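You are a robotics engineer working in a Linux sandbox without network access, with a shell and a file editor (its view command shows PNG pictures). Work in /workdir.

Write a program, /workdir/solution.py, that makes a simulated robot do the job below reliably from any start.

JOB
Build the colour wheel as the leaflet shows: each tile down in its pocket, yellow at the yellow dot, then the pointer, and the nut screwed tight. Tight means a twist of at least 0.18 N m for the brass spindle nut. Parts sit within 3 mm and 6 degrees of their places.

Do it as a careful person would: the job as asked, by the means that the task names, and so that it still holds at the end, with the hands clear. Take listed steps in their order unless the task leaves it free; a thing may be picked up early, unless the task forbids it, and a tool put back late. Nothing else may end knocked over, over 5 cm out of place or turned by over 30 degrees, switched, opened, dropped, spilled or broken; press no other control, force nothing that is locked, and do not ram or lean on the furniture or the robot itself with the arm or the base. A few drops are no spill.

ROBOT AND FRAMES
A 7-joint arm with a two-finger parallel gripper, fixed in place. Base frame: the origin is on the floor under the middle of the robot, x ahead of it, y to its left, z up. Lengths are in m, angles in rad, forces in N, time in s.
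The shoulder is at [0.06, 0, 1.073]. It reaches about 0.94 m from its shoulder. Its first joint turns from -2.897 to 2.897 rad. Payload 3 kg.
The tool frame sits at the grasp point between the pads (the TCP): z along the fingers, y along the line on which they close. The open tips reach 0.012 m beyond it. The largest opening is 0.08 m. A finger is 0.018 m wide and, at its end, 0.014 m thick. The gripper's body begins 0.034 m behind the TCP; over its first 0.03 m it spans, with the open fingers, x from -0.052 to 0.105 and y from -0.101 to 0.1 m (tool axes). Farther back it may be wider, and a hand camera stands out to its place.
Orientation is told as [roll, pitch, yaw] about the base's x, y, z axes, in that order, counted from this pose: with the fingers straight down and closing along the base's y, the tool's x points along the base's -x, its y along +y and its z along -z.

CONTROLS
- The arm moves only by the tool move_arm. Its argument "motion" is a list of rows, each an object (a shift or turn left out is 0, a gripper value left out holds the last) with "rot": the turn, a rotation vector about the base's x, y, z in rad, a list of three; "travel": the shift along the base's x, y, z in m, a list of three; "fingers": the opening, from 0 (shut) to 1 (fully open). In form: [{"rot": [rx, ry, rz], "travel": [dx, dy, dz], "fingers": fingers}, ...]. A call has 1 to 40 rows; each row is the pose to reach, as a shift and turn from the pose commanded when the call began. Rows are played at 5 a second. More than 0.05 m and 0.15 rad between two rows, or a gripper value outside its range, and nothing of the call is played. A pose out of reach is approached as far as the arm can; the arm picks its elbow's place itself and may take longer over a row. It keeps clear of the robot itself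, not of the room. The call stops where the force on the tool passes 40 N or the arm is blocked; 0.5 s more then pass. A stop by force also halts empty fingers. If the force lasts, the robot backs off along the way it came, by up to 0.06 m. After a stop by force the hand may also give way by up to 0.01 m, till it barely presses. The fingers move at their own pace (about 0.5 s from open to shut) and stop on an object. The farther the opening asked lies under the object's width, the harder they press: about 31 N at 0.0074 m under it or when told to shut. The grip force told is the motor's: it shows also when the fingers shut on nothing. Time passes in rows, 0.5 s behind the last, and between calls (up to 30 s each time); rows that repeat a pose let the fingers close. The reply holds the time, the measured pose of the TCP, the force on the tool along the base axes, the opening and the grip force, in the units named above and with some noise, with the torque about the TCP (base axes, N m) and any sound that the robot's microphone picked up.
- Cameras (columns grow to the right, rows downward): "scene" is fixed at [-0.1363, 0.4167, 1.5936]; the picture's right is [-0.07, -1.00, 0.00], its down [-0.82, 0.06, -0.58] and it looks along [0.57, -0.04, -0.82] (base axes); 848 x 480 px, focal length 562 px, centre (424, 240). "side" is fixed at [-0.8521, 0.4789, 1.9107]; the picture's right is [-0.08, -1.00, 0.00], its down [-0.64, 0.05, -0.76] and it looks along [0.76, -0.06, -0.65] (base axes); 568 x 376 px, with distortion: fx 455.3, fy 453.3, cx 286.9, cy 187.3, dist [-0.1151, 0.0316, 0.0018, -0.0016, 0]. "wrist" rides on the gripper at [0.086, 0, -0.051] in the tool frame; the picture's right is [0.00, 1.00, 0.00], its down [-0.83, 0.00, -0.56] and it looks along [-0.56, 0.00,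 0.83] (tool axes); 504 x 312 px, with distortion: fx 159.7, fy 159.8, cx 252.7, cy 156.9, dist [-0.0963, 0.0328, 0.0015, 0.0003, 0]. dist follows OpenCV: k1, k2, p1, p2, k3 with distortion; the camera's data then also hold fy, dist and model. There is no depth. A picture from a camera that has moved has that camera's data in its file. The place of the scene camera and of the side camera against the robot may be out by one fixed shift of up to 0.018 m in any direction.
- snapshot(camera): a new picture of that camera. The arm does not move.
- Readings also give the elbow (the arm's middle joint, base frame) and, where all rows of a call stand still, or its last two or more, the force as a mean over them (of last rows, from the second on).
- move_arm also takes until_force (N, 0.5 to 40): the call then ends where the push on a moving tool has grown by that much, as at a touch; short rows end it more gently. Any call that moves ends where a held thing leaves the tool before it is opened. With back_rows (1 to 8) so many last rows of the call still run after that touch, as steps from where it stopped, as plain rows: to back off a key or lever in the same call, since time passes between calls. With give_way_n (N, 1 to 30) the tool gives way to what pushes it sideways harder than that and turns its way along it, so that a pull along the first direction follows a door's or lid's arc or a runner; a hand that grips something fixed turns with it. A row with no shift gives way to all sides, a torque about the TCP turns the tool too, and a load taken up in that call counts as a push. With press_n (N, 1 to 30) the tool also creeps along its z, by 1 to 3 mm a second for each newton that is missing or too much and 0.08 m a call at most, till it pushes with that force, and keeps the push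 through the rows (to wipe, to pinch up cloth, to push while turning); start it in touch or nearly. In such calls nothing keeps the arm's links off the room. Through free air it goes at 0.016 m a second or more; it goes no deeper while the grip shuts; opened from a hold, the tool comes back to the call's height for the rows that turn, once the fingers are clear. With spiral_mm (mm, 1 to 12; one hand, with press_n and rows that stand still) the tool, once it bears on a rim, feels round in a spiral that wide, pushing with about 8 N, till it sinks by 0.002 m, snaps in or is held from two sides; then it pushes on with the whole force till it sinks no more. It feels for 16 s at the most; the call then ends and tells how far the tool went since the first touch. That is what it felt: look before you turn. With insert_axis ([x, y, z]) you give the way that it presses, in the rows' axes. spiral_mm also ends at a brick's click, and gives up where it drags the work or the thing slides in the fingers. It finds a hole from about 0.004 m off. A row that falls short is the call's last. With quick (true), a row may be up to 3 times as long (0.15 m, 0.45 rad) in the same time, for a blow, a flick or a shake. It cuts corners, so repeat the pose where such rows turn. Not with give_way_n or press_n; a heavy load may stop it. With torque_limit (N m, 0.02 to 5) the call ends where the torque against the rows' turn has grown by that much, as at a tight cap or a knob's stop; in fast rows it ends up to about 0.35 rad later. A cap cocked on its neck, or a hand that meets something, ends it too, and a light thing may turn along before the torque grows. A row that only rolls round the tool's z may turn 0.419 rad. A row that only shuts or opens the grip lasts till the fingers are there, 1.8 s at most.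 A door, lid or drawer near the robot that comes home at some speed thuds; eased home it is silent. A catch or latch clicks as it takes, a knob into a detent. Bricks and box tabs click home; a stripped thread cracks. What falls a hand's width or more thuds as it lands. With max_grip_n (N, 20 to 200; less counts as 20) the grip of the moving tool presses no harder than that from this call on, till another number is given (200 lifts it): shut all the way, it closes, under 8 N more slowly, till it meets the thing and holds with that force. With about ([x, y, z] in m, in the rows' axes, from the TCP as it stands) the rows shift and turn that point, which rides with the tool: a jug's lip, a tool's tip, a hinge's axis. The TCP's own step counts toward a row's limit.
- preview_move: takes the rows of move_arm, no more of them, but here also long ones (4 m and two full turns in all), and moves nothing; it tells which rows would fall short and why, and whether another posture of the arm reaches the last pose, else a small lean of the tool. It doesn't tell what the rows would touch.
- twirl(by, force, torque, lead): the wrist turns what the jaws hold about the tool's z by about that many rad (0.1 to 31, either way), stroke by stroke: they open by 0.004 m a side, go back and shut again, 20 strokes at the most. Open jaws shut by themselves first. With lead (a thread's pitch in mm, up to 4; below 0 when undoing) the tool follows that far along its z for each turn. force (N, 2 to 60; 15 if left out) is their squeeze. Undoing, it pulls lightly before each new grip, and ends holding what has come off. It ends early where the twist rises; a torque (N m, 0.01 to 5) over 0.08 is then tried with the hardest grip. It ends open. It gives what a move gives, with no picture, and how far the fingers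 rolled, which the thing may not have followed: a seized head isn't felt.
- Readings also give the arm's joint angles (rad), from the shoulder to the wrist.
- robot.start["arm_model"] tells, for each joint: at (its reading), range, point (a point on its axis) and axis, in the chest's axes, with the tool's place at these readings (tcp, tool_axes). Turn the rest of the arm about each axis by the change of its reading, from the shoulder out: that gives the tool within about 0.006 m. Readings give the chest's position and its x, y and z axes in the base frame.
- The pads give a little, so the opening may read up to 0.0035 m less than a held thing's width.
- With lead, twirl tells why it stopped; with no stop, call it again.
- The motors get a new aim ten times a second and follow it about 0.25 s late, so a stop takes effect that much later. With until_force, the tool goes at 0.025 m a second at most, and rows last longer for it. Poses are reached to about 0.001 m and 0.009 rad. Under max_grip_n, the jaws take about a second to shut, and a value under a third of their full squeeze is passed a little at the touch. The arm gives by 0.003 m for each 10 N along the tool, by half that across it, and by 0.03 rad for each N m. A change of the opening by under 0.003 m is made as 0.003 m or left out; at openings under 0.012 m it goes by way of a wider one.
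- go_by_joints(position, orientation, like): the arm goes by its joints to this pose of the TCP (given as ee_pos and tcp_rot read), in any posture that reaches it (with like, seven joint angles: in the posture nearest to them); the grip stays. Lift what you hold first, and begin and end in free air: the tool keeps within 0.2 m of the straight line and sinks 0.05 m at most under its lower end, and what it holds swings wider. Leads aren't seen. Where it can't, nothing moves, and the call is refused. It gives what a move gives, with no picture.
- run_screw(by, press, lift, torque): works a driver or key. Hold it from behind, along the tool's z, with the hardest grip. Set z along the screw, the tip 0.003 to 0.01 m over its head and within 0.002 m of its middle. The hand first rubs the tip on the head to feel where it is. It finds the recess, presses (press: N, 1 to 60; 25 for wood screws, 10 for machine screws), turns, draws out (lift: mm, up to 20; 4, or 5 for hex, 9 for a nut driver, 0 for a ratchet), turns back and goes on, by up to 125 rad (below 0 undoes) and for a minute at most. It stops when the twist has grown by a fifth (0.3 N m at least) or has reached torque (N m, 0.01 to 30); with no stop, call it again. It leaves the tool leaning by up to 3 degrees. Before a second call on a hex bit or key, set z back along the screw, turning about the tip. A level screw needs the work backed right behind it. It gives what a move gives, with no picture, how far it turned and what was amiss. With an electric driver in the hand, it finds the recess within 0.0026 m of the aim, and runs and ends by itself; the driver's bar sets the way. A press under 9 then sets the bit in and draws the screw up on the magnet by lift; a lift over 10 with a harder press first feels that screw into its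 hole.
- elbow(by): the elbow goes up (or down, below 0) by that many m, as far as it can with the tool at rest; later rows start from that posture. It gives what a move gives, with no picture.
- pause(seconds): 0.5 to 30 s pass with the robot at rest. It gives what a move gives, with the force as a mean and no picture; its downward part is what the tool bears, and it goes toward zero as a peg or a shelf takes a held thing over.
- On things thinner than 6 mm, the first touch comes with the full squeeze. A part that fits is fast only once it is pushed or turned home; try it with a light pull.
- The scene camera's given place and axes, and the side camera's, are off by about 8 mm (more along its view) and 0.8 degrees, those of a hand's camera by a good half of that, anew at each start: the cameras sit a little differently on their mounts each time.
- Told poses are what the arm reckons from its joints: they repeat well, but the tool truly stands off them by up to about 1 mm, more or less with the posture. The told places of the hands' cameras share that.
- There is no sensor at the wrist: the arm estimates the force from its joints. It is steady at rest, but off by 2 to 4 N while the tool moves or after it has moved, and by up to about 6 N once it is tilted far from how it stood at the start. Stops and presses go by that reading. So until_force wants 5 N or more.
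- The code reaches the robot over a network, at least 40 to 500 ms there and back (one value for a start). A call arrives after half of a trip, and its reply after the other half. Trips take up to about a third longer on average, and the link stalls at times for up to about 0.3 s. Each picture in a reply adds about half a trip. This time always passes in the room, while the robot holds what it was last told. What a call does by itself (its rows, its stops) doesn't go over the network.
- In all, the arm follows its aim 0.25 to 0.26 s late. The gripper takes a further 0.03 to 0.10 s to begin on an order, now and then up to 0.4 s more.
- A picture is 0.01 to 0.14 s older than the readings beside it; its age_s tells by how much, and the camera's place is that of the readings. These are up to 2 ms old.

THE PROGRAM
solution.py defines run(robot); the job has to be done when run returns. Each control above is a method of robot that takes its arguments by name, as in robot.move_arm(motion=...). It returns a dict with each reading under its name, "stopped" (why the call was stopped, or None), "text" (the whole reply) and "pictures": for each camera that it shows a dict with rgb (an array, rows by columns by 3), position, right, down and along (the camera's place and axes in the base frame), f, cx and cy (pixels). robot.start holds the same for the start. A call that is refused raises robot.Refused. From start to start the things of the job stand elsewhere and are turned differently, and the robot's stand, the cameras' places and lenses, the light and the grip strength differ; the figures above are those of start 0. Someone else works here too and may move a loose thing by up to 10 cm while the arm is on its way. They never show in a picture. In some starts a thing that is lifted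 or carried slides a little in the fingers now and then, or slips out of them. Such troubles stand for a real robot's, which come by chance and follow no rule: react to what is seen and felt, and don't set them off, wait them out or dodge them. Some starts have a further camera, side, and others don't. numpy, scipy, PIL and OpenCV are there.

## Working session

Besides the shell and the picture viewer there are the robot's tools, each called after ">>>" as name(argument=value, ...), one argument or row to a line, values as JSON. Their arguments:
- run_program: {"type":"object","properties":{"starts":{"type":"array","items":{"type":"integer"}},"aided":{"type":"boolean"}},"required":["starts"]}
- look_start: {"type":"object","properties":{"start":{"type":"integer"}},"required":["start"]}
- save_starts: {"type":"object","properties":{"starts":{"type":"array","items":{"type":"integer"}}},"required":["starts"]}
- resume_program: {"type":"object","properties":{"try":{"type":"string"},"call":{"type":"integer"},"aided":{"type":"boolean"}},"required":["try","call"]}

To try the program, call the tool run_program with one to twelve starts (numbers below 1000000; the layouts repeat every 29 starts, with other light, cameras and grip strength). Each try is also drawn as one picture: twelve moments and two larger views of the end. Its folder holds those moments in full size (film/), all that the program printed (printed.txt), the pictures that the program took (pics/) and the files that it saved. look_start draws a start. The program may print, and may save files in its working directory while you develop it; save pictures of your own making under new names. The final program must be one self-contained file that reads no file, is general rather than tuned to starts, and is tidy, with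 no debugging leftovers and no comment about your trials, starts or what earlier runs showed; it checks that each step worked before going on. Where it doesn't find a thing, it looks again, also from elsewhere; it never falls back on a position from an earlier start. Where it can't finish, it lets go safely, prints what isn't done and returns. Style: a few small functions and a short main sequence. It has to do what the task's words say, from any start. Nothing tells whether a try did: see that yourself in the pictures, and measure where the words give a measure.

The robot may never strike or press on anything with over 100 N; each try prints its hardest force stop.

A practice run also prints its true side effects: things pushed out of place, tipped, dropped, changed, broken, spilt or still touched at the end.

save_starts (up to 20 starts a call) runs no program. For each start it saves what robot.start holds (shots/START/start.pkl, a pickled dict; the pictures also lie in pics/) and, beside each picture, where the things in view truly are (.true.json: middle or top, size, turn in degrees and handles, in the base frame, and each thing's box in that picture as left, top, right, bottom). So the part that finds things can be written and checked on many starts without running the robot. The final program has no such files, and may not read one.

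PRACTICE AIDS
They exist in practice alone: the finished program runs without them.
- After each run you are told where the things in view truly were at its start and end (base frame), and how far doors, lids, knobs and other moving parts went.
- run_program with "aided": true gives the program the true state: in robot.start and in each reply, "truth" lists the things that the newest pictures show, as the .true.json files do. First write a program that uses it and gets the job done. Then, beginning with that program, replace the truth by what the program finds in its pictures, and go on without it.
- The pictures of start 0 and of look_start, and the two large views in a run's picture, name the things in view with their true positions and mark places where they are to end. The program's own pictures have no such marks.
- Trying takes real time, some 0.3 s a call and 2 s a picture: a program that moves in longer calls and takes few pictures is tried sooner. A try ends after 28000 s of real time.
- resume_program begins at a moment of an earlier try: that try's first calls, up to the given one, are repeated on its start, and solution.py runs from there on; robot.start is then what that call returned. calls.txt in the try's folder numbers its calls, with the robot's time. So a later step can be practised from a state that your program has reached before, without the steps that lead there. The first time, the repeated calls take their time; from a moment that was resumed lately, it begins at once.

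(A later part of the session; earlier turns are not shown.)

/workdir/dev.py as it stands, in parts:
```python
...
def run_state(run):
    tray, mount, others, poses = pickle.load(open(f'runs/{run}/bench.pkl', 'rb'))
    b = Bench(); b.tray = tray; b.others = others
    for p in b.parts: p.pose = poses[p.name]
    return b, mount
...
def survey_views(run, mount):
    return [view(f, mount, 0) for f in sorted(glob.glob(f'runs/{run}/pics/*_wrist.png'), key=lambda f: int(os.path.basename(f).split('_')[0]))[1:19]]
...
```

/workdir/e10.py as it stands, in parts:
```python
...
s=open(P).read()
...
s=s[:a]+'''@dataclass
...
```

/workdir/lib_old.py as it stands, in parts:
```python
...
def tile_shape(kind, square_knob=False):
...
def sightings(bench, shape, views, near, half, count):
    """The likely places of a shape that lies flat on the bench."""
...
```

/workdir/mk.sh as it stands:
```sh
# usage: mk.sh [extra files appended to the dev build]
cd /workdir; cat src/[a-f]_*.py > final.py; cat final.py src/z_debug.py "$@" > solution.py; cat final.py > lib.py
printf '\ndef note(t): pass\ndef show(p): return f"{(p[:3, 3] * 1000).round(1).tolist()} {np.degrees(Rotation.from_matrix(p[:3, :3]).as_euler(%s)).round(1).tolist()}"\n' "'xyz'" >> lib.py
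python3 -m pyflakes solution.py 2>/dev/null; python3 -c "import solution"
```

```bash
cd /workdir && sh mk.sh && cat > t122.py <<'E'
from dev import *
import lib_old
from multiprocessing import Pool
def one(job):
    run,name=job; cv2.setNumThreads(1)
    old,m=run_state(run); vs=survey_views(run,m); q=[p for p in old.parts if p.name==name][0]; old.height=old.tray[2,3]; out=[]
    for sh in (lib_old.tile_shape(q.shape.kind),tile_shape(q.shape.kind)):
        a=[round(float(s.quality),2) for s in sightings(old,sh,vs,q.pose,0.012,1)]
        pr=[round(float(s.quality),2) for row in (vs[:7],vs[7:14]) for pair in zip(row,row[1:]) for s in sightings(old,sh,pair,q.pose,0.012,1)]
        out.append((a,sorted(pr)[-2:]))
    return run,name,out
with Pool(2) as P:
    for r in P.imap(one,[('029_start29','blue ring tile'),('030_start87','blue ring tile'),('031_start116','blue ring tile'),('031_start89','violet triangle tile'),('031_start93','blue ring tile')]): print(r)
E
python3 t122.py
```

```text
('029_start29', 'blue ring tile', [([], [0.74, 0.82]), ([], [0.74, 0.82])])
('030_start87', 'blue ring tile', [([], [0.63, 0.8]), ([], [0.63, 0.81])])
('031_start116', 'blue ring tile', [([], [0.67, 0.85]), ([], [0.67, 0.85])])
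('031_start89', 'violet triangle tile', [([0.69], [0.79, 0.82]), ([0.7], [0.79, 0.81])])
('031_start93', 'blue ring tile', [([], [0.75, 0.77]), ([0.49], [0.76, 0.77])])
```

```bash
cd /workdir && cat mkres.py; grep STATE runs/031_start88/log.txt | tail -2; N=$(grep STATE runs/031_start88/log.txt | tail -1 | cut -d' ' -f2); python3 mkres.py 031_start88 $N && sh mk.sh src/x_resume.py
```

```text
# usage: mkres.py run call -> src/x_resume.py
import sys,pickle,base64
s=pickle.load(open(f'runs/{sys.argv[1]}/states.pkl','rb'))[int(sys.argv[2])]
open('src/x_resume.py','w').write(f"\nRESUME = {base64.b64encode(pickle.dumps(s))!r}\n")
STATE 419 pointer try 3
STATE 437 nut try 1
```

>>> resume_program(
  try="031_start88",
  call=437,
)

```text
start 88: the program ran to its end; ended at 999 s after 43 calls; force stops 0; side effects: none; picture: runs/032_start88/film.png
truly, at the start (base frame, m): yellow ring tile middle [0.312, 0.558, 0.754], turned -60.0 degrees; amber ring tile middle [0.468, 0.615, 0.754], turned -50.0 degrees; orange ring tile middle [0.261, 0.505, 0.754], turned -11.0 degrees; vermilion ring tile middle [0.422, 0.561, 0.754], turned -3.0 degrees; red ring tile middle [0.326, 0.777, 0.754], turned -5.0 degrees; magenta ring tile middle [0.365, 0.515, 0.754], turned -142.0 degrees; violet ring tile middle [0.305, 0.656, 0.754], turned -49.0 degrees; indigo ring tile middle [0.321, 0.444, 0.754], turned -23.0 degrees; blue ring tile middle [0.488, 0.735, 0.754], turned -103.0 degrees; teal ring tile middle [0.238, 0.718, 0.754], turned 103.0 degrees; green ring tile middle [0.17, 0.598, 0.754], turned -158.0 degrees; lime ring tile middle [0.368, 0.614, 0.754], turned -45.0 degrees; yellow kite tile middle [0.636, 0.248, 0.754], turned -47.0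 degrees; orange triangle tile middle [0.814, 0.174, 0.754], turned -75.0 degrees; red kite tile middle [0.71, 0.297, 0.754], turned -18.0 degrees; violet triangle tile middle [0.65, 0.086, 0.754], turned -50.0 degrees
truly, at the end (base frame, m): yellow ring tile middle [0.606, 0.465, 0.776], turned -44.0 degrees; amber ring tile middle [0.631, 0.424, 0.776], turned -74.0 degrees; orange ring tile middle [0.632, 0.376, 0.776], turned -104.0 degrees; vermilion ring tile middle [0.609, 0.335, 0.776], turned -134.0 degrees; red ring tile middle [0.568, 0.31, 0.776], turned -164.0 degrees; magenta ring tile middle [0.52, 0.308, 0.776], turned 166.0 degrees; violet ring tile middle [0.479, 0.332, 0.776], turned 136.0 degrees; indigo ring tile middle [0.455, 0.373, 0.776], turned 106.0 degrees; blue ring tile middle [0.454, 0.42, 0.776], turned 76.0 degrees; teal ring tile middle [0.476, 0.462, 0.776], turned 46.0 degrees; green ring tile middle [0.518, 0.487, 0.776], turned 16.0 degrees; lime ring tile middle [0.565, 0.488, 0.776], turned -14.0 degrees; yellow kite tile middle [0.567, 0.424, 0.776], turned -45.0 degrees; orange triangle tile middle [0.594, 0.386, 0.776], turned -104.0 degrees; red kite tile middle [0.553, 0.364, 0.776], turned -164.0 degrees; violet triangle tile middle [0.506, 0.36, 0.776], turned 136.0 degrees
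The colour wheel is built and the nut is tight.
```

```bash
cd /workdir && grep -E "^HOME" runs/032_start88/log.txt | awk '{print $(NF-7), $(NF-6)}' | tr '\n' ' '; sh mk.sh; cp final.py final_v33.py; cp final.py solution.py; wc -l solution.py; grep -cE "open\(|pickle|note\(|RESUME|truth" solution.py; grep -n "print(" solution.py
```

```text
Y 0.96 Y 0.84 Y 0.85 Y 0.91 Y 0.78 Y 0.87 Y 0.90 Y 0.86 Y 0.87 Y 0.95 Y 0.86 Y 0.88 Y 0.87 Y 0.94 Y 0.87 Y 0.88 Y 0.83 Y 0.82 Y 0.81 Y 0.91 1684 solution.py
0
1057:            print(f"{trouble}; looking again")
1641:            print(f"the {part.name} does not seem to sit right")
1660:            print(f"{trouble}; trying again")
1672:        print(trouble)
1681:        print(f"Stopping: {trouble}")
1684:    print("Not done: " + ", ".join(left) if left else "The colour wheel is built and the nut is tight.")
```

>>> run_program(
  starts=[98,99,100,101,102,103,104,105,106,107,108,109],
)

```text
start 98: the program ran to its end; ended at 964 s after 468 calls; force stops 0; side effects: none; picture: runs/033_start98/film.png
truly, at the start (base frame, m): yellow ring tile middle [0.611, 0.265, 0.754], turned -84.0 degrees; amber ring tile middle [0.882, 0.282, 0.754], turned -32.0 degrees; orange ring tile middle [0.539, 0.318, 0.754], turned -68.0 degrees; vermilion ring tile middle [0.7, 0.197, 0.754], turned -128.0 degrees; red ring tile middle [0.854, 0.376, 0.754], turned -84.0 degrees; magenta ring tile middle [0.624, 0.182, 0.754], turned -97.0 degrees; violet ring tile middle [0.72, 0.421, 0.754], turned -30.0 degrees; indigo ring tile middle [0.533, 0.217, 0.754], turned -71.0 degrees; blue ring tile middle [0.764, 0.326, 0.754], turned -93.0 degrees; teal ring tile middle [0.618, 0.373, 0.754], turned -64.0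 degrees; green ring tile middle [0.539, 0.399, 0.754], turned -136.0 degrees; lime ring tile middle [0.698, 0.31, 0.754], turned -98.0 degrees; yellow kite tile middle [0.642, -0.208, 0.754], turned 158.0 degrees; orange triangle tile middle [0.695, -0.316, 0.754], turned -90.0 degrees; red kite tile middle [0.735, -0.208, 0.754], turned -105.0 degrees; violet triangle tile middle [0.554, -0.317, 0.754], turned -93.0 degrees
truly, at the end (base frame, m): yellow ring tile middle [0.758, -0.003, 0.776], turned -91.0 degrees; amber ring tile middle [0.745, -0.049, 0.776], turned -121.0 degrees; orange ring tile middle [0.711, -0.082, 0.776], turned -151.0 degrees; vermilion ring tile middle [0.664, -0.094, 0.776], turned 179.0 degrees; red ring tile middle [0.619, -0.081, 0.776], turned 149.0 degrees; magenta ring tile middle [0.584, -0.047, 0.776], turned 119.0 degrees; violet ring tile middle [0.574, -0.001, 0.776], turned 89.0 degrees; indigo ring tile middle [0.587, 0.045, 0.776], turned 59.0 degrees; blue ring tile middle [0.621, 0.079, 0.776], turned 29.0 degrees; teal ring tile middle [0.667, 0.09, 0.776], turned -1.0 degrees; green ring tile middle [0.712, 0.077, 0.776], turned -31.0 degrees; lime ring tile middle [0.746, 0.043, 0.776], turned -60.0 degrees; yellow kite tile middle [0.701, -0.003, 0.776], turned -91.0 degrees; orange triangle tile middle [0.692, -0.048, 0.776], turned -151.0 degrees; red kite tile middle [0.647, -0.033, 0.776], turned 149.0 degrees; violet triangle tile middle [0.612, -0.002, 0.776], turned 89.0 degrees
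the vermilion ring tile is no longer where it was; trying again
The colour wheel is built and the nut is tight.

start 99: the program ran to its end; ended at 1043 s after 480 calls; force stops 0; side effects: none; picture: runs/033_start99/film.png
truly, at the start (base frame, m): yellow ring tile middle [0.348, 0.533, 0.754], turned -139.0 degrees; amber ring tile middle [0.497, 0.585, 0.754], turned -50.0 degrees; orange ring tile middle [0.279, 0.486, 0.754], turned 66.0 degrees; vermilion ring tile middle [0.443, 0.534, 0.754], turned -52.0 degrees; red ring tile middle [0.408, 0.786, 0.754], turned -65.0 degrees; magenta ring tile middle [0.407, 0.461, 0.754], turned -34.0 degrees; violet ring tile middle [0.315, 0.676, 0.754], turned 58.0 degrees; indigo ring tile middle [0.326, 0.424, 0.754], turned -51.0 degrees; blue ring tile middle [0.517, 0.701, 0.754], turned -134.0 degrees; teal ring tile middle [0.244, 0.55, 0.754], turned -43.0 degrees; green ring tile middle [0.224, 0.644, 0.754], turned -75.0 degrees; lime ring tile middle [0.435, 0.644, 0.754], turned -84.0 degrees; yellow kite tile middle [0.672, 0.223, 0.754], turned -42.0 degrees; orange triangle tile middle [0.786, 0.163, 0.754], turned -43.0 degrees; red kite tile middle [0.741, 0.277, 0.754], turned -45.0 degrees; violet triangle tile middle [0.716, 0.022, 0.754], turned -31.0 degrees
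truly, at the end (base frame, m): yellow ring tile middle [0.641, 0.43, 0.776], turned -45.0 degrees; amber ring tile middle [0.666, 0.389, 0.776], turned -75.0 degrees; orange ring tile middle [0.666, 0.342, 0.776], turned -105.0 degrees; vermilion ring tile middle [0.642, 0.3, 0.776], turned -135.0 degrees; red ring tile middle [0.601, 0.276, 0.776], turned -165.0 degrees; magenta ring tile middle [0.554, 0.276, 0.776], turned 165.0 degrees; violet ring tile middle [0.512, 0.299, 0.776], turned 135.0 degrees; indigo ring tile middle [0.488, 0.34, 0.776], turned 105.0 degrees; blue ring tile middle [0.488, 0.388, 0.776], turned 76.0 degrees; teal ring tile middle [0.512, 0.43, 0.776], turned 45.0 degrees; green ring tile middle [0.553, 0.453, 0.776], turned 15.0 degrees; lime ring tile middle [0.6, 0.454, 0.776], turned -15.0 degrees; yellow kite tile middle [0.602, 0.39, 0.776], turned -44.0 degrees; orange triangle tile middle [0.628, 0.351, 0.776], turned -105.0 degrees; red kite tile middle [0.586, 0.33, 0.776], turned -165.0 degrees; violet triangle tile middle [0.54, 0.327, 0.776], turned 135.0 degrees
the hand met something on its way down to the blue ring tile; trying again
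The colour wheel is built and the nut is tight.

start 100: the program ran to its end; ended at 1003 s after 484 calls; force stops 0; side effects: none; picture: runs/033_start100/film.png
truly, at the start (base frame, m): yellow ring tile middle [0.185, 0.531, 0.754], turned -48.0 degrees; amber ring tile middle [0.369, 0.581, 0.754], turned -36.0 degrees; orange ring tile middle [0.108, 0.503, 0.754], turned 57.0 degrees; vermilion ring tile middle [0.309, 0.541, 0.754], turned 27.0 degrees; red ring tile middle [0.357, 0.822, 0.754], turned -10.0 degrees; magenta ring tile middle [0.283, 0.465, 0.754], turned -50.0 degrees; violet ring tile middle [0.221, 0.765, 0.754], turned -127.0 degrees; indigo ring tile middle [0.225, 0.41, 0.754], turned 3.0 degrees; blue ring tile middle [0.306, 0.737, 0.754], turned 22.0 degrees; teal ring tile middle [0.178, 0.677, 0.754], turned -127.0 degrees; green ring tile middle [0.075, 0.625, 0.754], turned 120.0 degrees; lime ring tile middle [0.243, 0.608, 0.754], turned -122.0 degrees; yellow kite tile middle [0.549, 0.237, 0.754], turned -52.0 degrees; orange triangle tile middle [0.693, 0.146, 0.754], turned -23.0 degrees; red kite tile middle [0.651, 0.235, 0.754], turned -45.0 degrees; violet triangle tile middle [0.591, 0.018, 0.754], turned -75.0 degrees
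truly, at the end (base frame, m): yellow ring tile middle [0.502, 0.43, 0.776], turned -44.0 degrees; amber ring tile middle [0.526, 0.389, 0.776], turned -74.0 degrees; orange ring tile middle [0.527, 0.342, 0.776], turned -104.0 degrees; vermilion ring tile middle [0.504, 0.3, 0.776], turned -134.0 degrees; red ring tile middle [0.463, 0.276, 0.776], turned -164.0 degrees; magenta ring tile middle [0.416, 0.275, 0.776], turned 166.0 degrees; violet ring tile middle [0.374, 0.299, 0.776], turned 136.0 degrees; indigo ring tile middle [0.349, 0.34, 0.776], turned 106.0 degrees; blue ring tile middle [0.349, 0.387, 0.776], turned 76.0 degrees; teal ring tile middle [0.372, 0.428, 0.776], turned 46.0 degrees; green ring tile middle [0.413, 0.453, 0.776], turned 15.0 degrees; lime ring tile middle [0.46, 0.453, 0.776], turned -14.0 degrees; yellow kite tile middle [0.462, 0.39, 0.776], turned -44.0 degrees; orange triangle tile middle [0.489, 0.351, 0.776], turned -104.0 degrees; red kite tile middle [0.448, 0.33, 0.776], turned -164.0 degrees; violet triangle tile middle [0.401, 0.327, 0.776], turned 136.0 degrees
the magenta ring tile does not seem to sit right; trying again
The colour wheel is built and the nut is tight.

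start 101: the program ran to its end; ended at 957 s after 450 calls; force stops 0; side effects: none; picture: runs/033_start101/film.png
truly, at the start (base frame, m): yellow ring tile middle [0.247, 0.422, 0.754], turned -53.0 degrees; amber ring tile middle [0.388, 0.464, 0.754], turned -45.0 degrees; orange ring tile middle [0.18, 0.358, 0.754], turned -41.0 degrees; vermilion ring tile middle [0.362, 0.412, 0.754], turned -49.0 degrees; red ring tile middle [0.423, 0.652, 0.754], turned -24.0 degrees; magenta ring tile middle [0.305, 0.359, 0.754], turned 42.0 degrees; violet ring tile middle [0.195, 0.594, 0.754], turned 64.0 degrees; indigo ring tile middle [0.253, 0.291, 0.754], turned 105.0 degrees; blue ring tile middle [0.365, 0.573, 0.754], turned 108.0 degrees; teal ring tile middle [0.156, 0.499, 0.754], turned -89.0 degrees; green ring tile middle [0.122, 0.422, 0.754], turned 130.0 degrees; lime ring tile middle [0.245, 0.528, 0.754], turned -132.0 degrees; yellow kite tile middle [0.596, 0.095, 0.754], turned -16.0 degrees; orange triangle tile middle [0.698, 0.037, 0.754], turned -49.0 degrees; red kite tile middle [0.661, 0.153, 0.754], turned -56.0 degrees; violet triangle tile middle [0.601, -0.053, 0.754], turned -44.0 degrees
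truly, at the end (base frame, m): yellow ring tile middle [0.538, 0.324, 0.776], turned -46.0 degrees; amber ring tile middle [0.562, 0.283, 0.776], turned -76.0 degrees; orange ring tile middle [0.562, 0.235, 0.776], turned -105.0 degrees; vermilion ring tile middle [0.537, 0.194, 0.776], turned -136.0 degrees; red ring tile middle [0.496, 0.17, 0.776], turned -165.0 degrees; magenta ring tile middle [0.449, 0.171, 0.776], turned 164.0 degrees; violet ring tile middle [0.407, 0.195, 0.776], turned 135.0 degrees; indigo ring tile middle [0.384, 0.236, 0.776], turned 105.0 degrees; blue ring tile middle [0.384, 0.284, 0.776], turned 75.0 degrees; teal ring tile middle [0.408, 0.325, 0.776], turned 45.0 degrees; green ring tile middle [0.45, 0.349, 0.776], turned 15.0 degrees; lime ring tile middle [0.498, 0.349, 0.776], turned -16.0 degrees; yellow kite tile middle [0.499, 0.285, 0.776], turned -45.0 degrees; orange triangle tile middle [0.524, 0.245, 0.776], turned -106.0 degrees; red kite tile middle [0.481, 0.225, 0.776], turned -165.0 degrees; violet triangle tile middle [0.435, 0.221, 0.776], turned 135.0 degrees
the red kite tile has shifted in the fingers; trying again
The colour wheel is built and the nut is tight.

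start 102: the program ran to its end; ended at 1066 s after 476 calls; force stops 0; side effects: none; picture: runs/033_start102/film.png
truly, at the start (base frame, m): yellow ring tile middle [0.638, 0.216, 0.754], turned -94.0 degrees; amber ring tile middle [0.768, 0.116, 0.754], turned -82.0 degrees; orange ring tile middle [0.535, 0.224, 0.754], turned -73.0 degrees; vermilion ring tile middle [0.697, 0.127, 0.754], turned -97.0 degrees; red ring tile middle [0.841, 0.412, 0.754], turned 179.0 degrees; magenta ring tile middle [0.61, 0.123, 0.754], turned -110.0 degrees; violet ring tile middle [0.78, 0.239, 0.754], turned -94.0 degrees; indigo ring tile middle [0.534, 0.134, 0.754], turned -177.0 degrees; blue ring tile middle [0.875, 0.215, 0.754], turned 17.0 degrees; teal ring tile middle [0.676, 0.306, 0.754], turned 148.0 degrees; green ring tile middle [0.563, 0.329, 0.754], turned 161.0 degrees; lime ring tile middle [0.705, 0.206, 0.754], turned -115.0 degrees; yellow kite tile middle [0.653, -0.226, 0.754], turned -76.0 degrees; orange triangle tile middle [0.669, -0.328, 0.754], turned -98.0 degrees; red kite tile middle [0.761, -0.215, 0.754], turned 2.0 degrees; violet triangle tile middle [0.533, -0.366, 0.754], turned -106.0 degrees
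truly, at the end (base frame, m): yellow ring tile middle [0.756, -0.047, 0.776], turned -89.0 degrees; amber ring tile middle [0.745, -0.094, 0.776], turned -119.0 degrees; orange ring tile middle [0.711, -0.128, 0.776], turned -149.0 degrees; vermilion ring tile middle [0.665, -0.141, 0.776], turned -179.0 degrees; red ring tile middle [0.619, -0.129, 0.776], turned 151.0 degrees; magenta ring tile middle [0.585, -0.096, 0.776], turned 120.0 degrees; violet ring tile middle [0.572, -0.051, 0.776], turned 91.0 degrees; indigo ring tile middle [0.583, -0.005, 0.776], turned 61.0 degrees; blue ring tile middle [0.617, 0.03, 0.776], turned 31.0 degrees; teal ring tile middle [0.663, 0.043, 0.776], turned 1.0 degrees; green ring tile middle [0.709, 0.031, 0.776], turned -29.0 degrees; lime ring tile middle [0.743, -0.001, 0.776], turned -59.0 degrees; yellow kite tile middle [0.7, -0.048, 0.776], turned -89.0 degrees; orange triangle tile middle [0.692, -0.094, 0.776], turned -149.0 degrees; red kite tile middle [0.647, -0.081, 0.776], turned 151.0 degrees; violet triangle tile middle [0.611, -0.05, 0.776], turned 91.0 degrees
the fingers shut to 0.0 mm, which is not the yellow kite tile; trying again
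the teal ring tile has shifted in the fingers; trying again
The colour wheel is built and the nut is tight.

start 103: the program ran to its end; ended at 909 s after 431 calls; force stops 0; side effects: none; picture: runs/033_start103/film.png
truly, at the start (base frame, m): yellow ring tile middle [0.318, 0.478, 0.754], turned -61.0 degrees; amber ring tile middle [0.487, 0.54, 0.754], turned -50.0 degrees; orange ring tile middle [0.246, 0.442, 0.754], turned -5.0 degrees; vermilion ring tile middle [0.436, 0.489, 0.754], turned -64.0 degrees; red ring tile middle [0.301, 0.722, 0.754], turned 51.0 degrees; magenta ring tile middle [0.387, 0.433, 0.754], turned -59.0 degrees; violet ring tile middle [0.303, 0.599, 0.754], turned 81.0 degrees; indigo ring tile middle [0.329, 0.359, 0.754], turned -50.0 degrees; blue ring tile middle [0.461, 0.631, 0.754], turned 9.0 degrees; teal ring tile middle [0.203, 0.534, 0.754], turned 139.0 degrees; green ring tile middle [0.194, 0.624, 0.754], turned -49.0 degrees; lime ring tile middle [0.368, 0.546, 0.754], turned -47.0 degrees; yellow kite tile middle [0.689, 0.203, 0.754], turned -30.0 degrees; orange triangle tile middle [0.78, 0.139, 0.754], turned 120.0 degrees; red kite tile middle [0.741, 0.261, 0.754], turned 49.0 degrees; violet triangle tile middle [0.665, 0.029, 0.754], turned 123.0 degrees
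truly, at the end (base frame, m): yellow ring tile middle [0.609, 0.396, 0.776], turned -45.0 degrees; amber ring tile middle [0.633, 0.355, 0.776], turned -75.0 degrees; orange ring tile middle [0.633, 0.307, 0.776], turned -105.0 degrees; vermilion ring tile middle [0.609, 0.266, 0.776], turned -135.0 degrees; red ring tile middle [0.567, 0.242, 0.776], turned -165.0 degrees; magenta ring tile middle [0.52, 0.242, 0.776], turned 165.0 degrees; violet ring tile middle [0.479, 0.266, 0.776], turned 134.0 degrees; indigo ring tile middle [0.456, 0.307, 0.776], turned 105.0 degrees; blue ring tile middle [0.456, 0.355, 0.776], turned 75.0 degrees; teal ring tile middle [0.48, 0.397, 0.776], turned 45.0 degrees; green ring tile middle [0.521, 0.42, 0.776], turned 14.0 degrees; lime ring tile middle [0.568, 0.42, 0.776], turned -15.0 degrees; yellow kite tile middle [0.57, 0.357, 0.776], turned -45.0 degrees; orange triangle tile middle [0.595, 0.317, 0.776], turned -105.0 degrees; red kite tile middle [0.553, 0.296, 0.776], turned -165.0 degrees; violet triangle tile middle [0.507, 0.293, 0.776], turned 135.0 degrees
the indigo ring tile does not seem to sit right; trying again
The colour wheel is built and the nut is tight.

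start 104: the program ran to its end; ended at 929 s after 431 calls; force stops 0; side effects: none; picture: runs/033_start104/film.png
truly, at the start (base frame, m): yellow ring tile middle [0.275, 0.527, 0.754], turned -32.0 degrees; amber ring tile middle [0.436, 0.559, 0.754], turned -46.0 degrees; orange ring tile middle [0.196, 0.49, 0.754], turned 123.0 degrees; vermilion ring tile middle [0.398, 0.5, 0.754], turned -45.0 degrees; red ring tile middle [0.416, 0.695, 0.754], turned 39.0 degrees; magenta ring tile middle [0.351, 0.451, 0.754], turned -50.0 degrees; violet ring tile middle [0.29, 0.656, 0.754], turned -17.0 degrees; indigo ring tile middle [0.298, 0.408, 0.754], turned -66.0 degrees; blue ring tile middle [0.398, 0.622, 0.754], turned -46.0 degrees; teal ring tile middle [0.228, 0.614, 0.754], turned 160.0 degrees; green ring tile middle [0.098, 0.611, 0.754], turned 164.0 degrees; lime ring tile middle [0.345, 0.568, 0.754], turned -38.0 degrees; yellow kite tile middle [0.616, 0.193, 0.754], turned -15.0 degrees; orange triangle tile middle [0.753, 0.146, 0.754], turned -31.0 degrees; red kite tile middle [0.698, 0.275, 0.754], turned 150.0 degrees; violet triangle tile middle [0.655, 0.036, 0.754], turned -58.0 degrees
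truly, at the end (base frame, m): yellow ring tile middle [0.573, 0.425, 0.776], turned -46.0 degrees; amber ring tile middle [0.596, 0.383, 0.776], turned -76.0 degrees; orange ring tile middle [0.595, 0.336, 0.776], turned -106.0 degrees; vermilion ring tile middle [0.57, 0.295, 0.776], turned -136.0 degrees; red ring tile middle [0.528, 0.272, 0.776], turned -166.0 degrees; magenta ring tile middle [0.481, 0.273, 0.776], turned 164.0 degrees; violet ring tile middle [0.44, 0.298, 0.776], turned 133.0 degrees; indigo ring tile middle [0.418, 0.34, 0.776], turned 104.0 degrees; blue ring tile middle [0.419, 0.387, 0.776], turned 74.0 degrees; teal ring tile middle [0.443, 0.428, 0.776], turned 44.0 degrees; green ring tile middle [0.485, 0.451, 0.776], turned 14.0 degrees; lime ring tile middle [0.533, 0.45, 0.776], turned -16.0 degrees; yellow kite tile middle [0.533, 0.386, 0.776], turned -47.0 degrees; orange triangle tile middle [0.557, 0.347, 0.776], turned -106.0 degrees; red kite tile middle [0.515, 0.327, 0.776], turned -166.0 degrees; violet triangle tile middle [0.469, 0.325, 0.776], turned 134.0 degrees
the red kite tile is no longer where it was; trying again
The colour wheel is built and the nut is tight.

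start 105: the program ran to its end; ended at 1125 s after 457 calls; force stops 0; side effects: none; picture: runs/033_start105/film.png
truly, at the start (base frame, m): yellow ring tile middle [0.235, 0.495, 0.754], turned -60.0 degrees; amber ring tile middle [0.403, 0.526, 0.754], turned -38.0 degrees; orange ring tile middle [0.15, 0.465, 0.754], turned 123.0 degrees; vermilion ring tile middle [0.362, 0.482, 0.754], turned -49.0 degrees; red ring tile middle [0.387, 0.754, 0.754], turned 79.0 degrees; magenta ring tile middle [0.293, 0.436, 0.754], turned -86.0 degrees; violet ring tile middle [0.239, 0.731, 0.754], turned -48.0 degrees; indigo ring tile middle [0.219, 0.374, 0.754], turned -101.0 degrees; blue ring tile middle [0.336, 0.625, 0.754], turned 88.0 degrees; teal ring tile middle [0.164, 0.62, 0.754], turned 11.0 degrees; green ring tile middle [0.1, 0.527, 0.754], turned 155.0 degrees; lime ring tile middle [0.281, 0.554, 0.754], turned -43.0 degrees; yellow kite tile middle [0.613, 0.19, 0.754], turned -29.0 degrees; orange triangle tile middle [0.702, 0.106, 0.754], turned -48.0 degrees; red kite tile middle [0.659, 0.278, 0.754], turned -123.0 degrees; violet triangle tile middle [0.587, 0.031, 0.754], turned -69.0 degrees
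truly, at the end (base frame, m): yellow ring tile middle [0.539, 0.394, 0.776], turned -46.0 degrees; amber ring tile middle [0.563, 0.353, 0.776], turned -76.0 degrees; orange ring tile middle [0.563, 0.305, 0.776], turned -106.0 degrees; vermilion ring tile middle [0.538, 0.265, 0.776], turned -135.0 degrees; red ring tile middle [0.496, 0.241, 0.776], turned -166.0 degrees; magenta ring tile middle [0.449, 0.242, 0.776], turned 164.0 degrees; violet ring tile middle [0.408, 0.266, 0.776], turned 134.0 degrees; indigo ring tile middle [0.384, 0.307, 0.776], turned 105.0 degrees; blue ring tile middle [0.385, 0.355, 0.776], turned 74.0 degrees; teal ring tile middle [0.409, 0.397, 0.776], turned 45.0 degrees; green ring tile middle [0.45, 0.419, 0.776], turned 14.0 degrees; lime ring tile middle [0.498, 0.419, 0.776], turned -16.0 degrees; yellow kite tile middle [0.499, 0.356, 0.776], turned -45.0 degrees; orange triangle tile middle [0.525, 0.317, 0.776], turned -105.0 degrees; red kite tile middle [0.482, 0.296, 0.776], turned -166.0 degrees; violet triangle tile middle [0.436, 0.293, 0.776], turned 134.0 degrees
the pointer does not seem to sit right; trying again
The colour wheel is built and the nut is tight.

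start 106: the program ran to its end; ended at 930 s after 462 calls; force stops 0; side effects: none; picture: runs/033_start106/film.png
truly, at the start (base frame, m): yellow ring tile middle [0.227, 0.422, 0.754], turned -44.0 degrees; amber ring tile middle [0.426, 0.45, 0.754], turned -165.0 degrees; orange ring tile middle [0.187, 0.365, 0.754], turned -94.0 degrees; vermilion ring tile middle [0.362, 0.414, 0.754], turned -49.0 degrees; red ring tile middle [0.444, 0.647, 0.754], turned 122.0 degrees; magenta ring tile middle [0.315, 0.353, 0.754], turned -65.0 degrees; violet ring tile middle [0.198, 0.631, 0.754], turned -66.0 degrees; indigo ring tile middle [0.254, 0.294, 0.754], turned -35.0 degrees; blue ring tile middle [0.404, 0.555, 0.754], turned -23.0 degrees; teal ring tile middle [0.15, 0.499, 0.754], turned -73.0 degrees; green ring tile middle [0.09, 0.444, 0.754], turned 154.0 degrees; lime ring tile middle [0.301, 0.497, 0.754], turned -35.0 degrees; yellow kite tile middle [0.58, 0.117, 0.754], turned 38.0 degrees; orange triangle tile middle [0.726, 0.029, 0.754], turned -54.0 degrees; red kite tile middle [0.669, 0.169, 0.754], turned 142.0 degrees; violet triangle tile middle [0.629, -0.082, 0.754], turned -51.0 degrees
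truly, at the end (base frame, m): yellow ring tile middle [0.538, 0.326, 0.776], turned -45.0 degrees; amber ring tile middle [0.562, 0.285, 0.776], turned -75.0 degrees; orange ring tile middle [0.562, 0.237, 0.776], turned -105.0 degrees; vermilion ring tile middle [0.538, 0.196, 0.776], turned -135.0 degrees; red ring tile middle [0.497, 0.172, 0.776], turned -165.0 degrees; magenta ring tile middle [0.449, 0.172, 0.776], turned 164.0 degrees; violet ring tile middle [0.408, 0.195, 0.776], turned 135.0 degrees; indigo ring tile middle [0.384, 0.237, 0.776], turned 106.0 degrees; blue ring tile middle [0.384, 0.285, 0.776], turned 76.0 degrees; teal ring tile middle [0.408, 0.326, 0.776], turned 45.0 degrees; green ring tile middle [0.449, 0.35, 0.776], turned 15.0 degrees; lime ring tile middle [0.497, 0.349, 0.776], turned -15.0 degrees; yellow kite tile middle [0.498, 0.286, 0.776], turned -44.0 degrees; orange triangle tile middle [0.525, 0.247, 0.776], turned -105.0 degrees; red kite tile middle [0.483, 0.226, 0.776], turned -165.0 degrees; violet triangle tile middle [0.436, 0.223, 0.776], turned 136.0 degrees
the lime ring tile does not seem to sit right; trying again
the fingers shut to 0.0 mm, which is not the amber ring tile; trying again
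The colour wheel is built and the nut is tight.

start 107: the program ran to its end; ended at 905 s after 414 calls; force stops 0; side effects: none; picture: runs/033_start107/film.png
truly, at the start (base frame, m): yellow ring tile middle [0.229, 0.543, 0.754], turned -27.0 degrees; amber ring tile middle [0.403, 0.614, 0.754], turned -37.0 degrees; orange ring tile middle [0.158, 0.501, 0.754], turned -99.0 degrees; vermilion ring tile middle [0.35, 0.554, 0.754], turned -47.0 degrees; red ring tile middle [0.261, 0.78, 0.754], turned 114.0 degrees; magenta ring tile middle [0.308, 0.484, 0.754], turned 158.0 degrees; violet ring tile middle [0.115, 0.68, 0.754], turned -114.0 degrees; indigo ring tile middle [0.251, 0.429, 0.754], turned -37.0 degrees; blue ring tile middle [0.342, 0.681, 0.754], turned 156.0 degrees; teal ring tile middle [0.252, 0.659, 0.754], turned 53.0 degrees; green ring tile middle [0.082, 0.595, 0.754], turned 63.0 degrees; lime ring tile middle [0.306, 0.614, 0.754], turned -41.0 degrees; yellow kite tile middle [0.606, 0.278, 0.754], turned -34.0 degrees; orange triangle tile middle [0.669, 0.204, 0.754], turned -63.0 degrees; red kite tile middle [0.662, 0.34, 0.754], turned -73.0 degrees; violet triangle tile middle [0.559, 0.074, 0.754], turned 137.0 degrees
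truly, at the end (base frame, m): yellow ring tile middle [0.538, 0.468, 0.776], turned -44.0 degrees; amber ring tile middle [0.562, 0.427, 0.776], turned -75.0 degrees; orange ring tile middle [0.563, 0.379, 0.776], turned -104.0 degrees; vermilion ring tile middle [0.539, 0.338, 0.776], turned -135.0 degrees; red ring tile middle [0.497, 0.313, 0.776], turned -164.0 degrees; magenta ring tile middle [0.45, 0.313, 0.776], turned 165.0 degrees; violet ring tile middle [0.409, 0.336, 0.776], turned 135.0 degrees; indigo ring tile middle [0.384, 0.377, 0.776], turned 105.0 degrees; blue ring tile middle [0.384, 0.425, 0.776], turned 75.0 degrees; teal ring tile middle [0.407, 0.467, 0.776], turned 46.0 degrees; green ring tile middle [0.449, 0.49, 0.776], turned 15.0 degrees; lime ring tile middle [0.496, 0.492, 0.776], turned -14.0 degrees; yellow kite tile middle [0.498, 0.427, 0.776], turned -44.0 degrees; orange triangle tile middle [0.525, 0.389, 0.776], turned -104.0 degrees; red kite tile middle [0.483, 0.368, 0.776], turned -165.0 degrees; violet triangle tile middle [0.436, 0.364, 0.776], turned 135.0 degrees
the vermilion ring tile has moved; trying again
The colour wheel is built and the nut is tight.

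start 108: the program ran to its end; ended at 1119 s after 454 calls; force stops 0; side effects: none; picture: runs/033_start108/film.png
truly, at the start (base frame, m): yellow ring tile middle [0.683, 0.236, 0.754], turned -104.0 degrees; amber ring tile middle [0.823, 0.158, 0.754], turned -86.0 degrees; orange ring tile middle [0.579, 0.237, 0.754], turned -95.0 degrees; vermilion ring tile middle [0.75, 0.149, 0.754], turned -19.0 degrees; red ring tile middle [0.901, 0.257, 0.754], turned -149.0 degrees; magenta ring tile middle [0.657, 0.125, 0.754], turned -86.0 degrees; violet ring tile middle [0.797, 0.368, 0.754], turned -28.0 degrees; indigo ring tile middle [0.577, 0.124, 0.754], turned -141.0 degrees; blue ring tile middle [0.828, 0.232, 0.754], turned -78.0 degrees; teal ring tile middle [0.681, 0.359, 0.754], turned -83.0 degrees; green ring tile middle [0.586, 0.373, 0.754], turned 142.0 degrees; lime ring tile middle [0.76, 0.225, 0.754], turned -77.0 degrees; yellow kite tile middle [0.684, -0.231, 0.754], turned 27.0 degrees; orange triangle tile middle [0.716, -0.354, 0.754], turned -93.0 degrees; red kite tile middle [0.808, -0.259, 0.754], turned -108.0 degrees; violet triangle tile middle [0.592, -0.364, 0.754], turned -83.0 degrees
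truly, at the end (base frame, m): yellow ring tile middle [0.812, -0.05, 0.776], turned -90.0 degrees; amber ring tile middle [0.8, -0.096, 0.776], turned -120.0 degrees; orange ring tile middle [0.766, -0.13, 0.776], turned -150.0 degrees; vermilion ring tile middle [0.72, -0.142, 0.776], turned -179.0 degrees; red ring tile middle [0.675, -0.13, 0.776], turned 150.0 degrees; magenta ring tile middle [0.641, -0.097, 0.776], turned 120.0 degrees; violet ring tile middle [0.628, -0.051, 0.776], turned 90.0 degrees; indigo ring tile middle [0.641, -0.004, 0.776], turned 60.0 degrees; blue ring tile middle [0.674, 0.029, 0.776], turned 30.0 degrees; teal ring tile middle [0.72, 0.042, 0.776], turned 0.0 degrees; green ring tile middle [0.766, 0.03, 0.776], turned -30.0 degrees; lime ring tile middle [0.8, -0.004, 0.776], turned -60.0 degrees; yellow kite tile middle [0.756, -0.05, 0.776], turned -90.0 degrees; orange triangle tile middle [0.747, -0.096, 0.776], turned -150.0 degrees; red kite tile middle [0.702, -0.082, 0.776], turned 149.0 degrees; violet triangle tile middle [0.667, -0.051, 0.776], turned 90.0 degrees
the amber ring tile does not seem to sit right; trying again
The colour wheel is built and the nut is tight.

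start 109: the program ran to its end; ended at 879 s after 427 calls; force stops 0; side effects: none; picture: runs/033_start109/film.png
truly, at the start (base frame, m): yellow ring tile middle [0.171, 0.475, 0.754], turned -40.0 degrees; amber ring tile middle [0.355, 0.521, 0.754], turned -117.0 degrees; orange ring tile middle [0.095, 0.401, 0.754], turned -8.0 degrees; vermilion ring tile middle [0.295, 0.458, 0.754], turned -45.0 degrees; red ring tile middle [0.312, 0.761, 0.754], turned 45.0 degrees; magenta ring tile middle [0.251, 0.414, 0.754], turned -49.0 degrees; violet ring tile middle [0.108, 0.581, 0.754], turned -142.0 degrees; indigo ring tile middle [0.192, 0.377, 0.754], turned -62.0 degrees; blue ring tile middle [0.258, 0.644, 0.754], turned -163.0 degrees; teal ring tile middle [0.034, 0.618, 0.754], turned 28.0 degrees; green ring tile middle [0.068, 0.502, 0.754], turned -47.0 degrees; lime ring tile middle [0.206, 0.574, 0.754], turned -25.0 degrees; yellow kite tile middle [0.503, 0.186, 0.754], turned -30.0 degrees; orange triangle tile middle [0.678, 0.111, 0.754], turned -41.0 degrees; red kite tile middle [0.561, 0.242, 0.754], turned -60.0 degrees; violet triangle tile middle [0.597, -0.012, 0.754], turned 21.0 degrees
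truly, at the end (base frame, m): yellow ring tile middle [0.468, 0.396, 0.776], turned -46.0 degrees; amber ring tile middle [0.491, 0.355, 0.776], turned -76.0 degrees; orange ring tile middle [0.491, 0.307, 0.776], turned -105.0 degrees; vermilion ring tile middle [0.467, 0.266, 0.776], turned -135.0 degrees; red ring tile middle [0.426, 0.242, 0.776], turned -165.0 degrees; magenta ring tile middle [0.378, 0.242, 0.776], turned 165.0 degrees; violet ring tile middle [0.337, 0.266, 0.776], turned 135.0 degrees; indigo ring tile middle [0.313, 0.307, 0.776], turned 106.0 degrees; blue ring tile middle [0.313, 0.355, 0.776], turned 75.0 degrees; teal ring tile middle [0.337, 0.397, 0.776], turned 45.0 degrees; green ring tile middle [0.379, 0.421, 0.776], turned 15.0 degrees; lime ring tile middle [0.426, 0.42, 0.776], turned -15.0 degrees; yellow kite tile middle [0.427, 0.357, 0.776], turned -45.0 degrees; orange triangle tile middle [0.453, 0.317, 0.776], turned -105.0 degrees; red kite tile middle [0.411, 0.296, 0.776], turned -165.0 degrees; violet triangle tile middle [0.365, 0.293, 0.776], turned 135.0 degrees
the lime ring tile has moved; trying again
The colour wheel is built and the nut is tight.
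```

```bash
cd /workdir && cmp solution.py final_v33.py && echo same && wc -l solution.py && ls runs | grep '^033' && ls runs/033_start98 runs/033_start98/film | head -50 && ls runs/033_start98/pics | tail -5
```

```text
same
1684 solution.py
033_start100
033_start101
033_start102
033_start103
033_start104
033_start105
033_start106
033_start107
033_start108
033_start109
033_start98
033_start99
runs/033_start98:
calls.txt
film
film.png
pics
printed.txt
solution.py

runs/033_start98/film:
00_0s.png
01_18s.png
02_88s.png
03_113s.png
04_162s.png
05_203s.png
06_298s.png
07_372s.png
08_463s.png
09_577s.png
10_839s.png
11_964s.png
508_wrist.png
511_wrist.json
511_wrist.png
514_wrist.json
514_wrist.png
```

```bash
cd /workdir && python3 - <<'E'
import glob,os
from PIL import Image, ImageDraw
ims=[]
for s in range(98,110):
    p=sorted(glob.glob(f'runs/033_start{s}/pics/*_wrist.png'),key=lambda f:int(os.path.basename(f).split('_')[0]))[-1]
    im=Image.open(p).convert('RGB')
    ImageDraw.Draw(im).text((4,4),f'{s} {os.path.basename(p)}',fill=(255,0,0))
    ims.append(im)
w=max(i.width for i in ims);h=max(i.height for i in ims)
S=Image.new('RGB',(3*w,4*h))
for k,i in enumerate(ims): S.paste(i,((k%3)*w,(k//3)*h))
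S.save('final_ends_033.png');print(S.size)
E
for s in $(seq 98 109); do echo "== $s"; cat runs/033_start$s/printed.txt | cut -c1-160; cmp runs/033_start$s/solution.py solution.py; done
```

```text
(1512, 1248)
== 98
the vermilion ring tile is no longer where it was; trying again
The colour wheel is built and the nut is tight.
== 99
the hand met something on its way down to the blue ring tile; trying again
The colour wheel is built and the nut is tight.
== 100
the magenta ring tile does not seem to sit right; trying again
The colour wheel is built and the nut is tight.
== 101
the red kite tile has shifted in the fingers; trying again
The colour wheel is built and the nut is tight.
== 102
the fingers shut to 0.0 mm, which is not the yellow kite tile; trying again
the teal ring tile has shifted in the fingers; trying again
The colour wheel is built and the nut is tight.
== 103
the indigo ring tile does not seem to sit right; trying again
The colour wheel is built and the nut is tight.
== 104
the red kite tile is no longer where it was; trying again
The colour wheel is built and the nut is tight.
== 105
the pointer does not seem to sit right; trying again
The colour wheel is built and the nut is tight.
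== 106
the lime ring tile does not seem to sit right; trying again
the fingers shut to 0.0 mm, which is not the amber ring tile; trying again
The colour wheel is built and the nut is tight.
== 107
the vermilion ring tile has moved; trying again
The colour wheel is built and the nut is tight.
== 108
the amber ring tile does not seem to sit right; trying again
The colour wheel is built and the nut is tight.
== 109
the lime ring tile has moved; trying again
The colour wheel is built and the nut is tight.
```

View /workdir/final_ends_033.png

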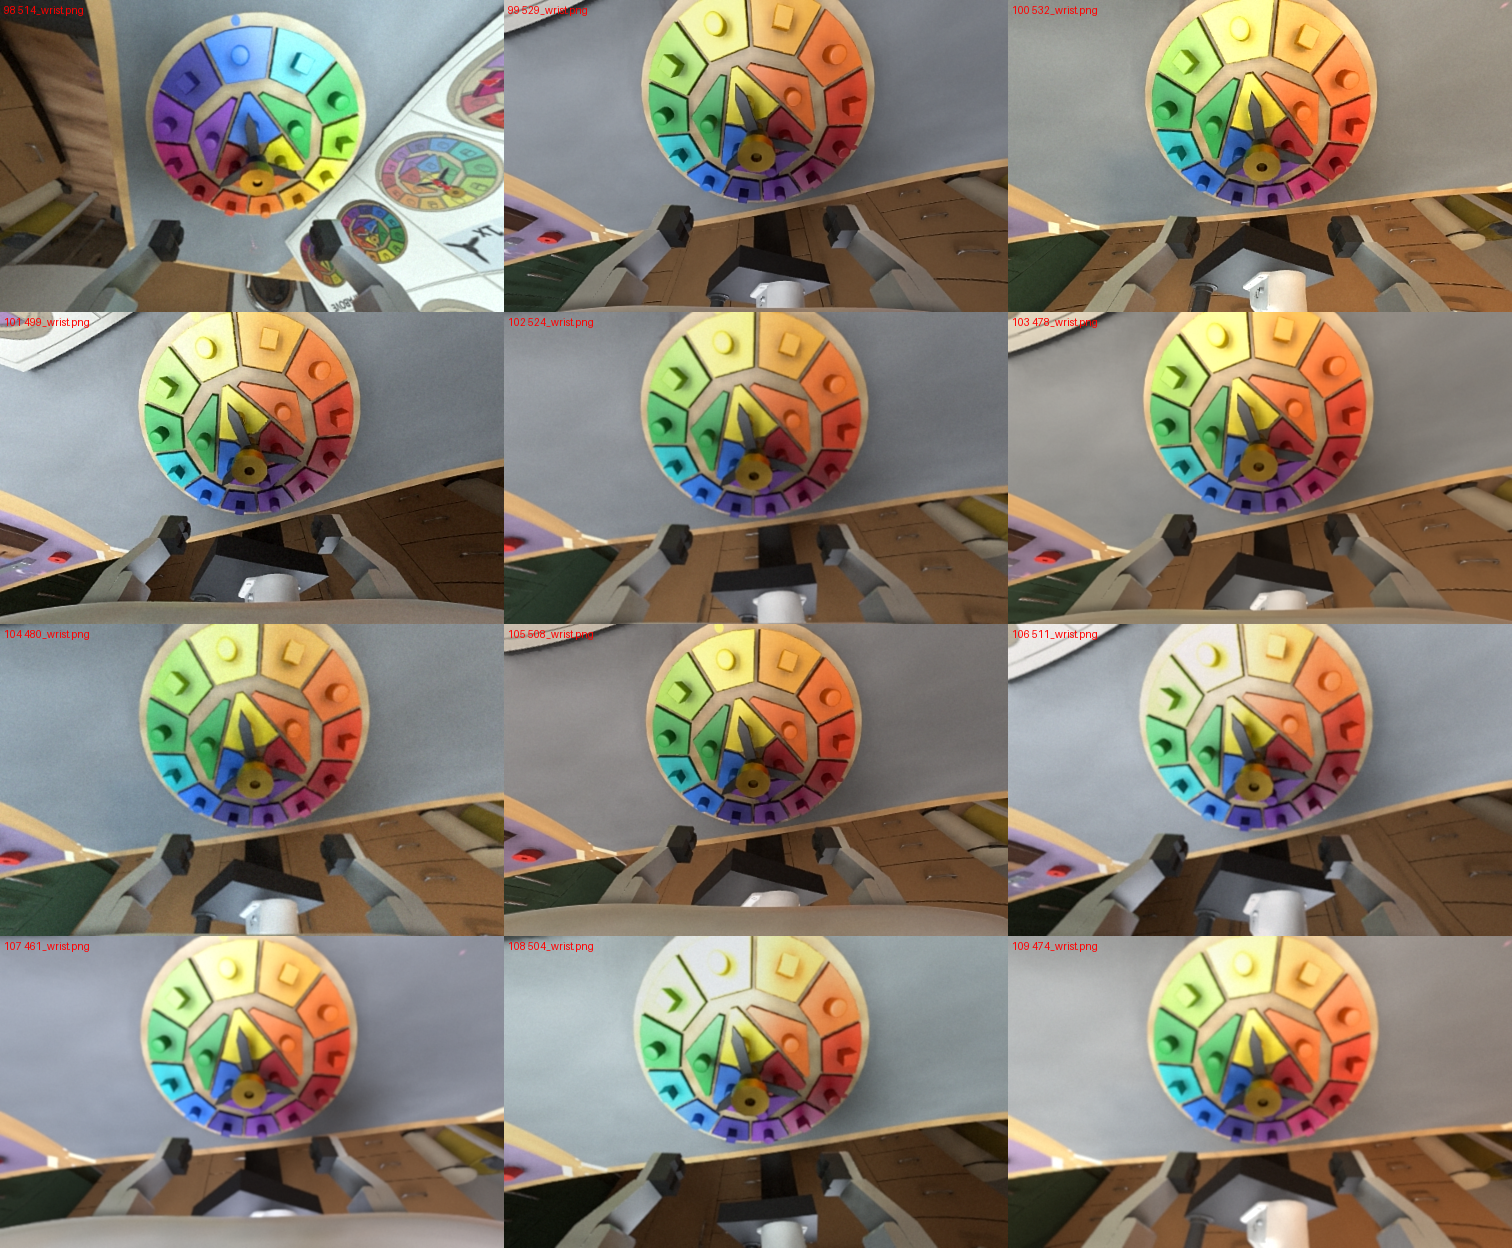

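```bash
cd /workdir && python3 -m py_compile solution.py && grep -nE "open\(|pickle|truth|imwrite|\.save\(|DEBUG|start [0-9]" solution.py; grep -n "^import\|^from" solution.py; sed -n '/^def run/,$p' solution.py; for s in $(seq 98 109); do echo -n "$s: "; grep -i twirl runs/033_start$s/calls.txt | tail -1 | cut -c1-200; done
```

```text
7:import itertools
8:from dataclasses import dataclass, field
10:import cv2
11:import numpy as np
12:from scipy.ndimage import binary_erosion, gaussian_filter, label
13:from scipy.optimize import linear_sum_assignment
14:from scipy.spatial import Delaunay, cKDTree
15:from scipy.spatial.transform import Rotation
def run(robot):
    arm, bench = Arm(robot), Bench()
    try:
        explore(arm, bench)
        build(arm, bench)
    except Trouble as trouble:
        print(f"Stopping: {trouble}")
    withdraw(arm, bench)
    left = [part.name for part in bench.parts if not part.seated]
    print("Not done: " + ", ".join(left) if left else "The colour wheel is built and the nut is tight.")
98: 453 938.0 s twirl
99: 464 1017.7 s twirl
100: 470 977.9 s twirl
101: 436 935.0 s twirl
102: 461 1039.0 s twirl
103: 416 880.8 s twirl
104: 416 902.4 s twirl
105: 443 1097.5 s twirl
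106: 447 906.2 s twirl
107: 399 879.4 s twirl
108: 440 1093.9 s twirl
109: 412 854.2 s twirl
```

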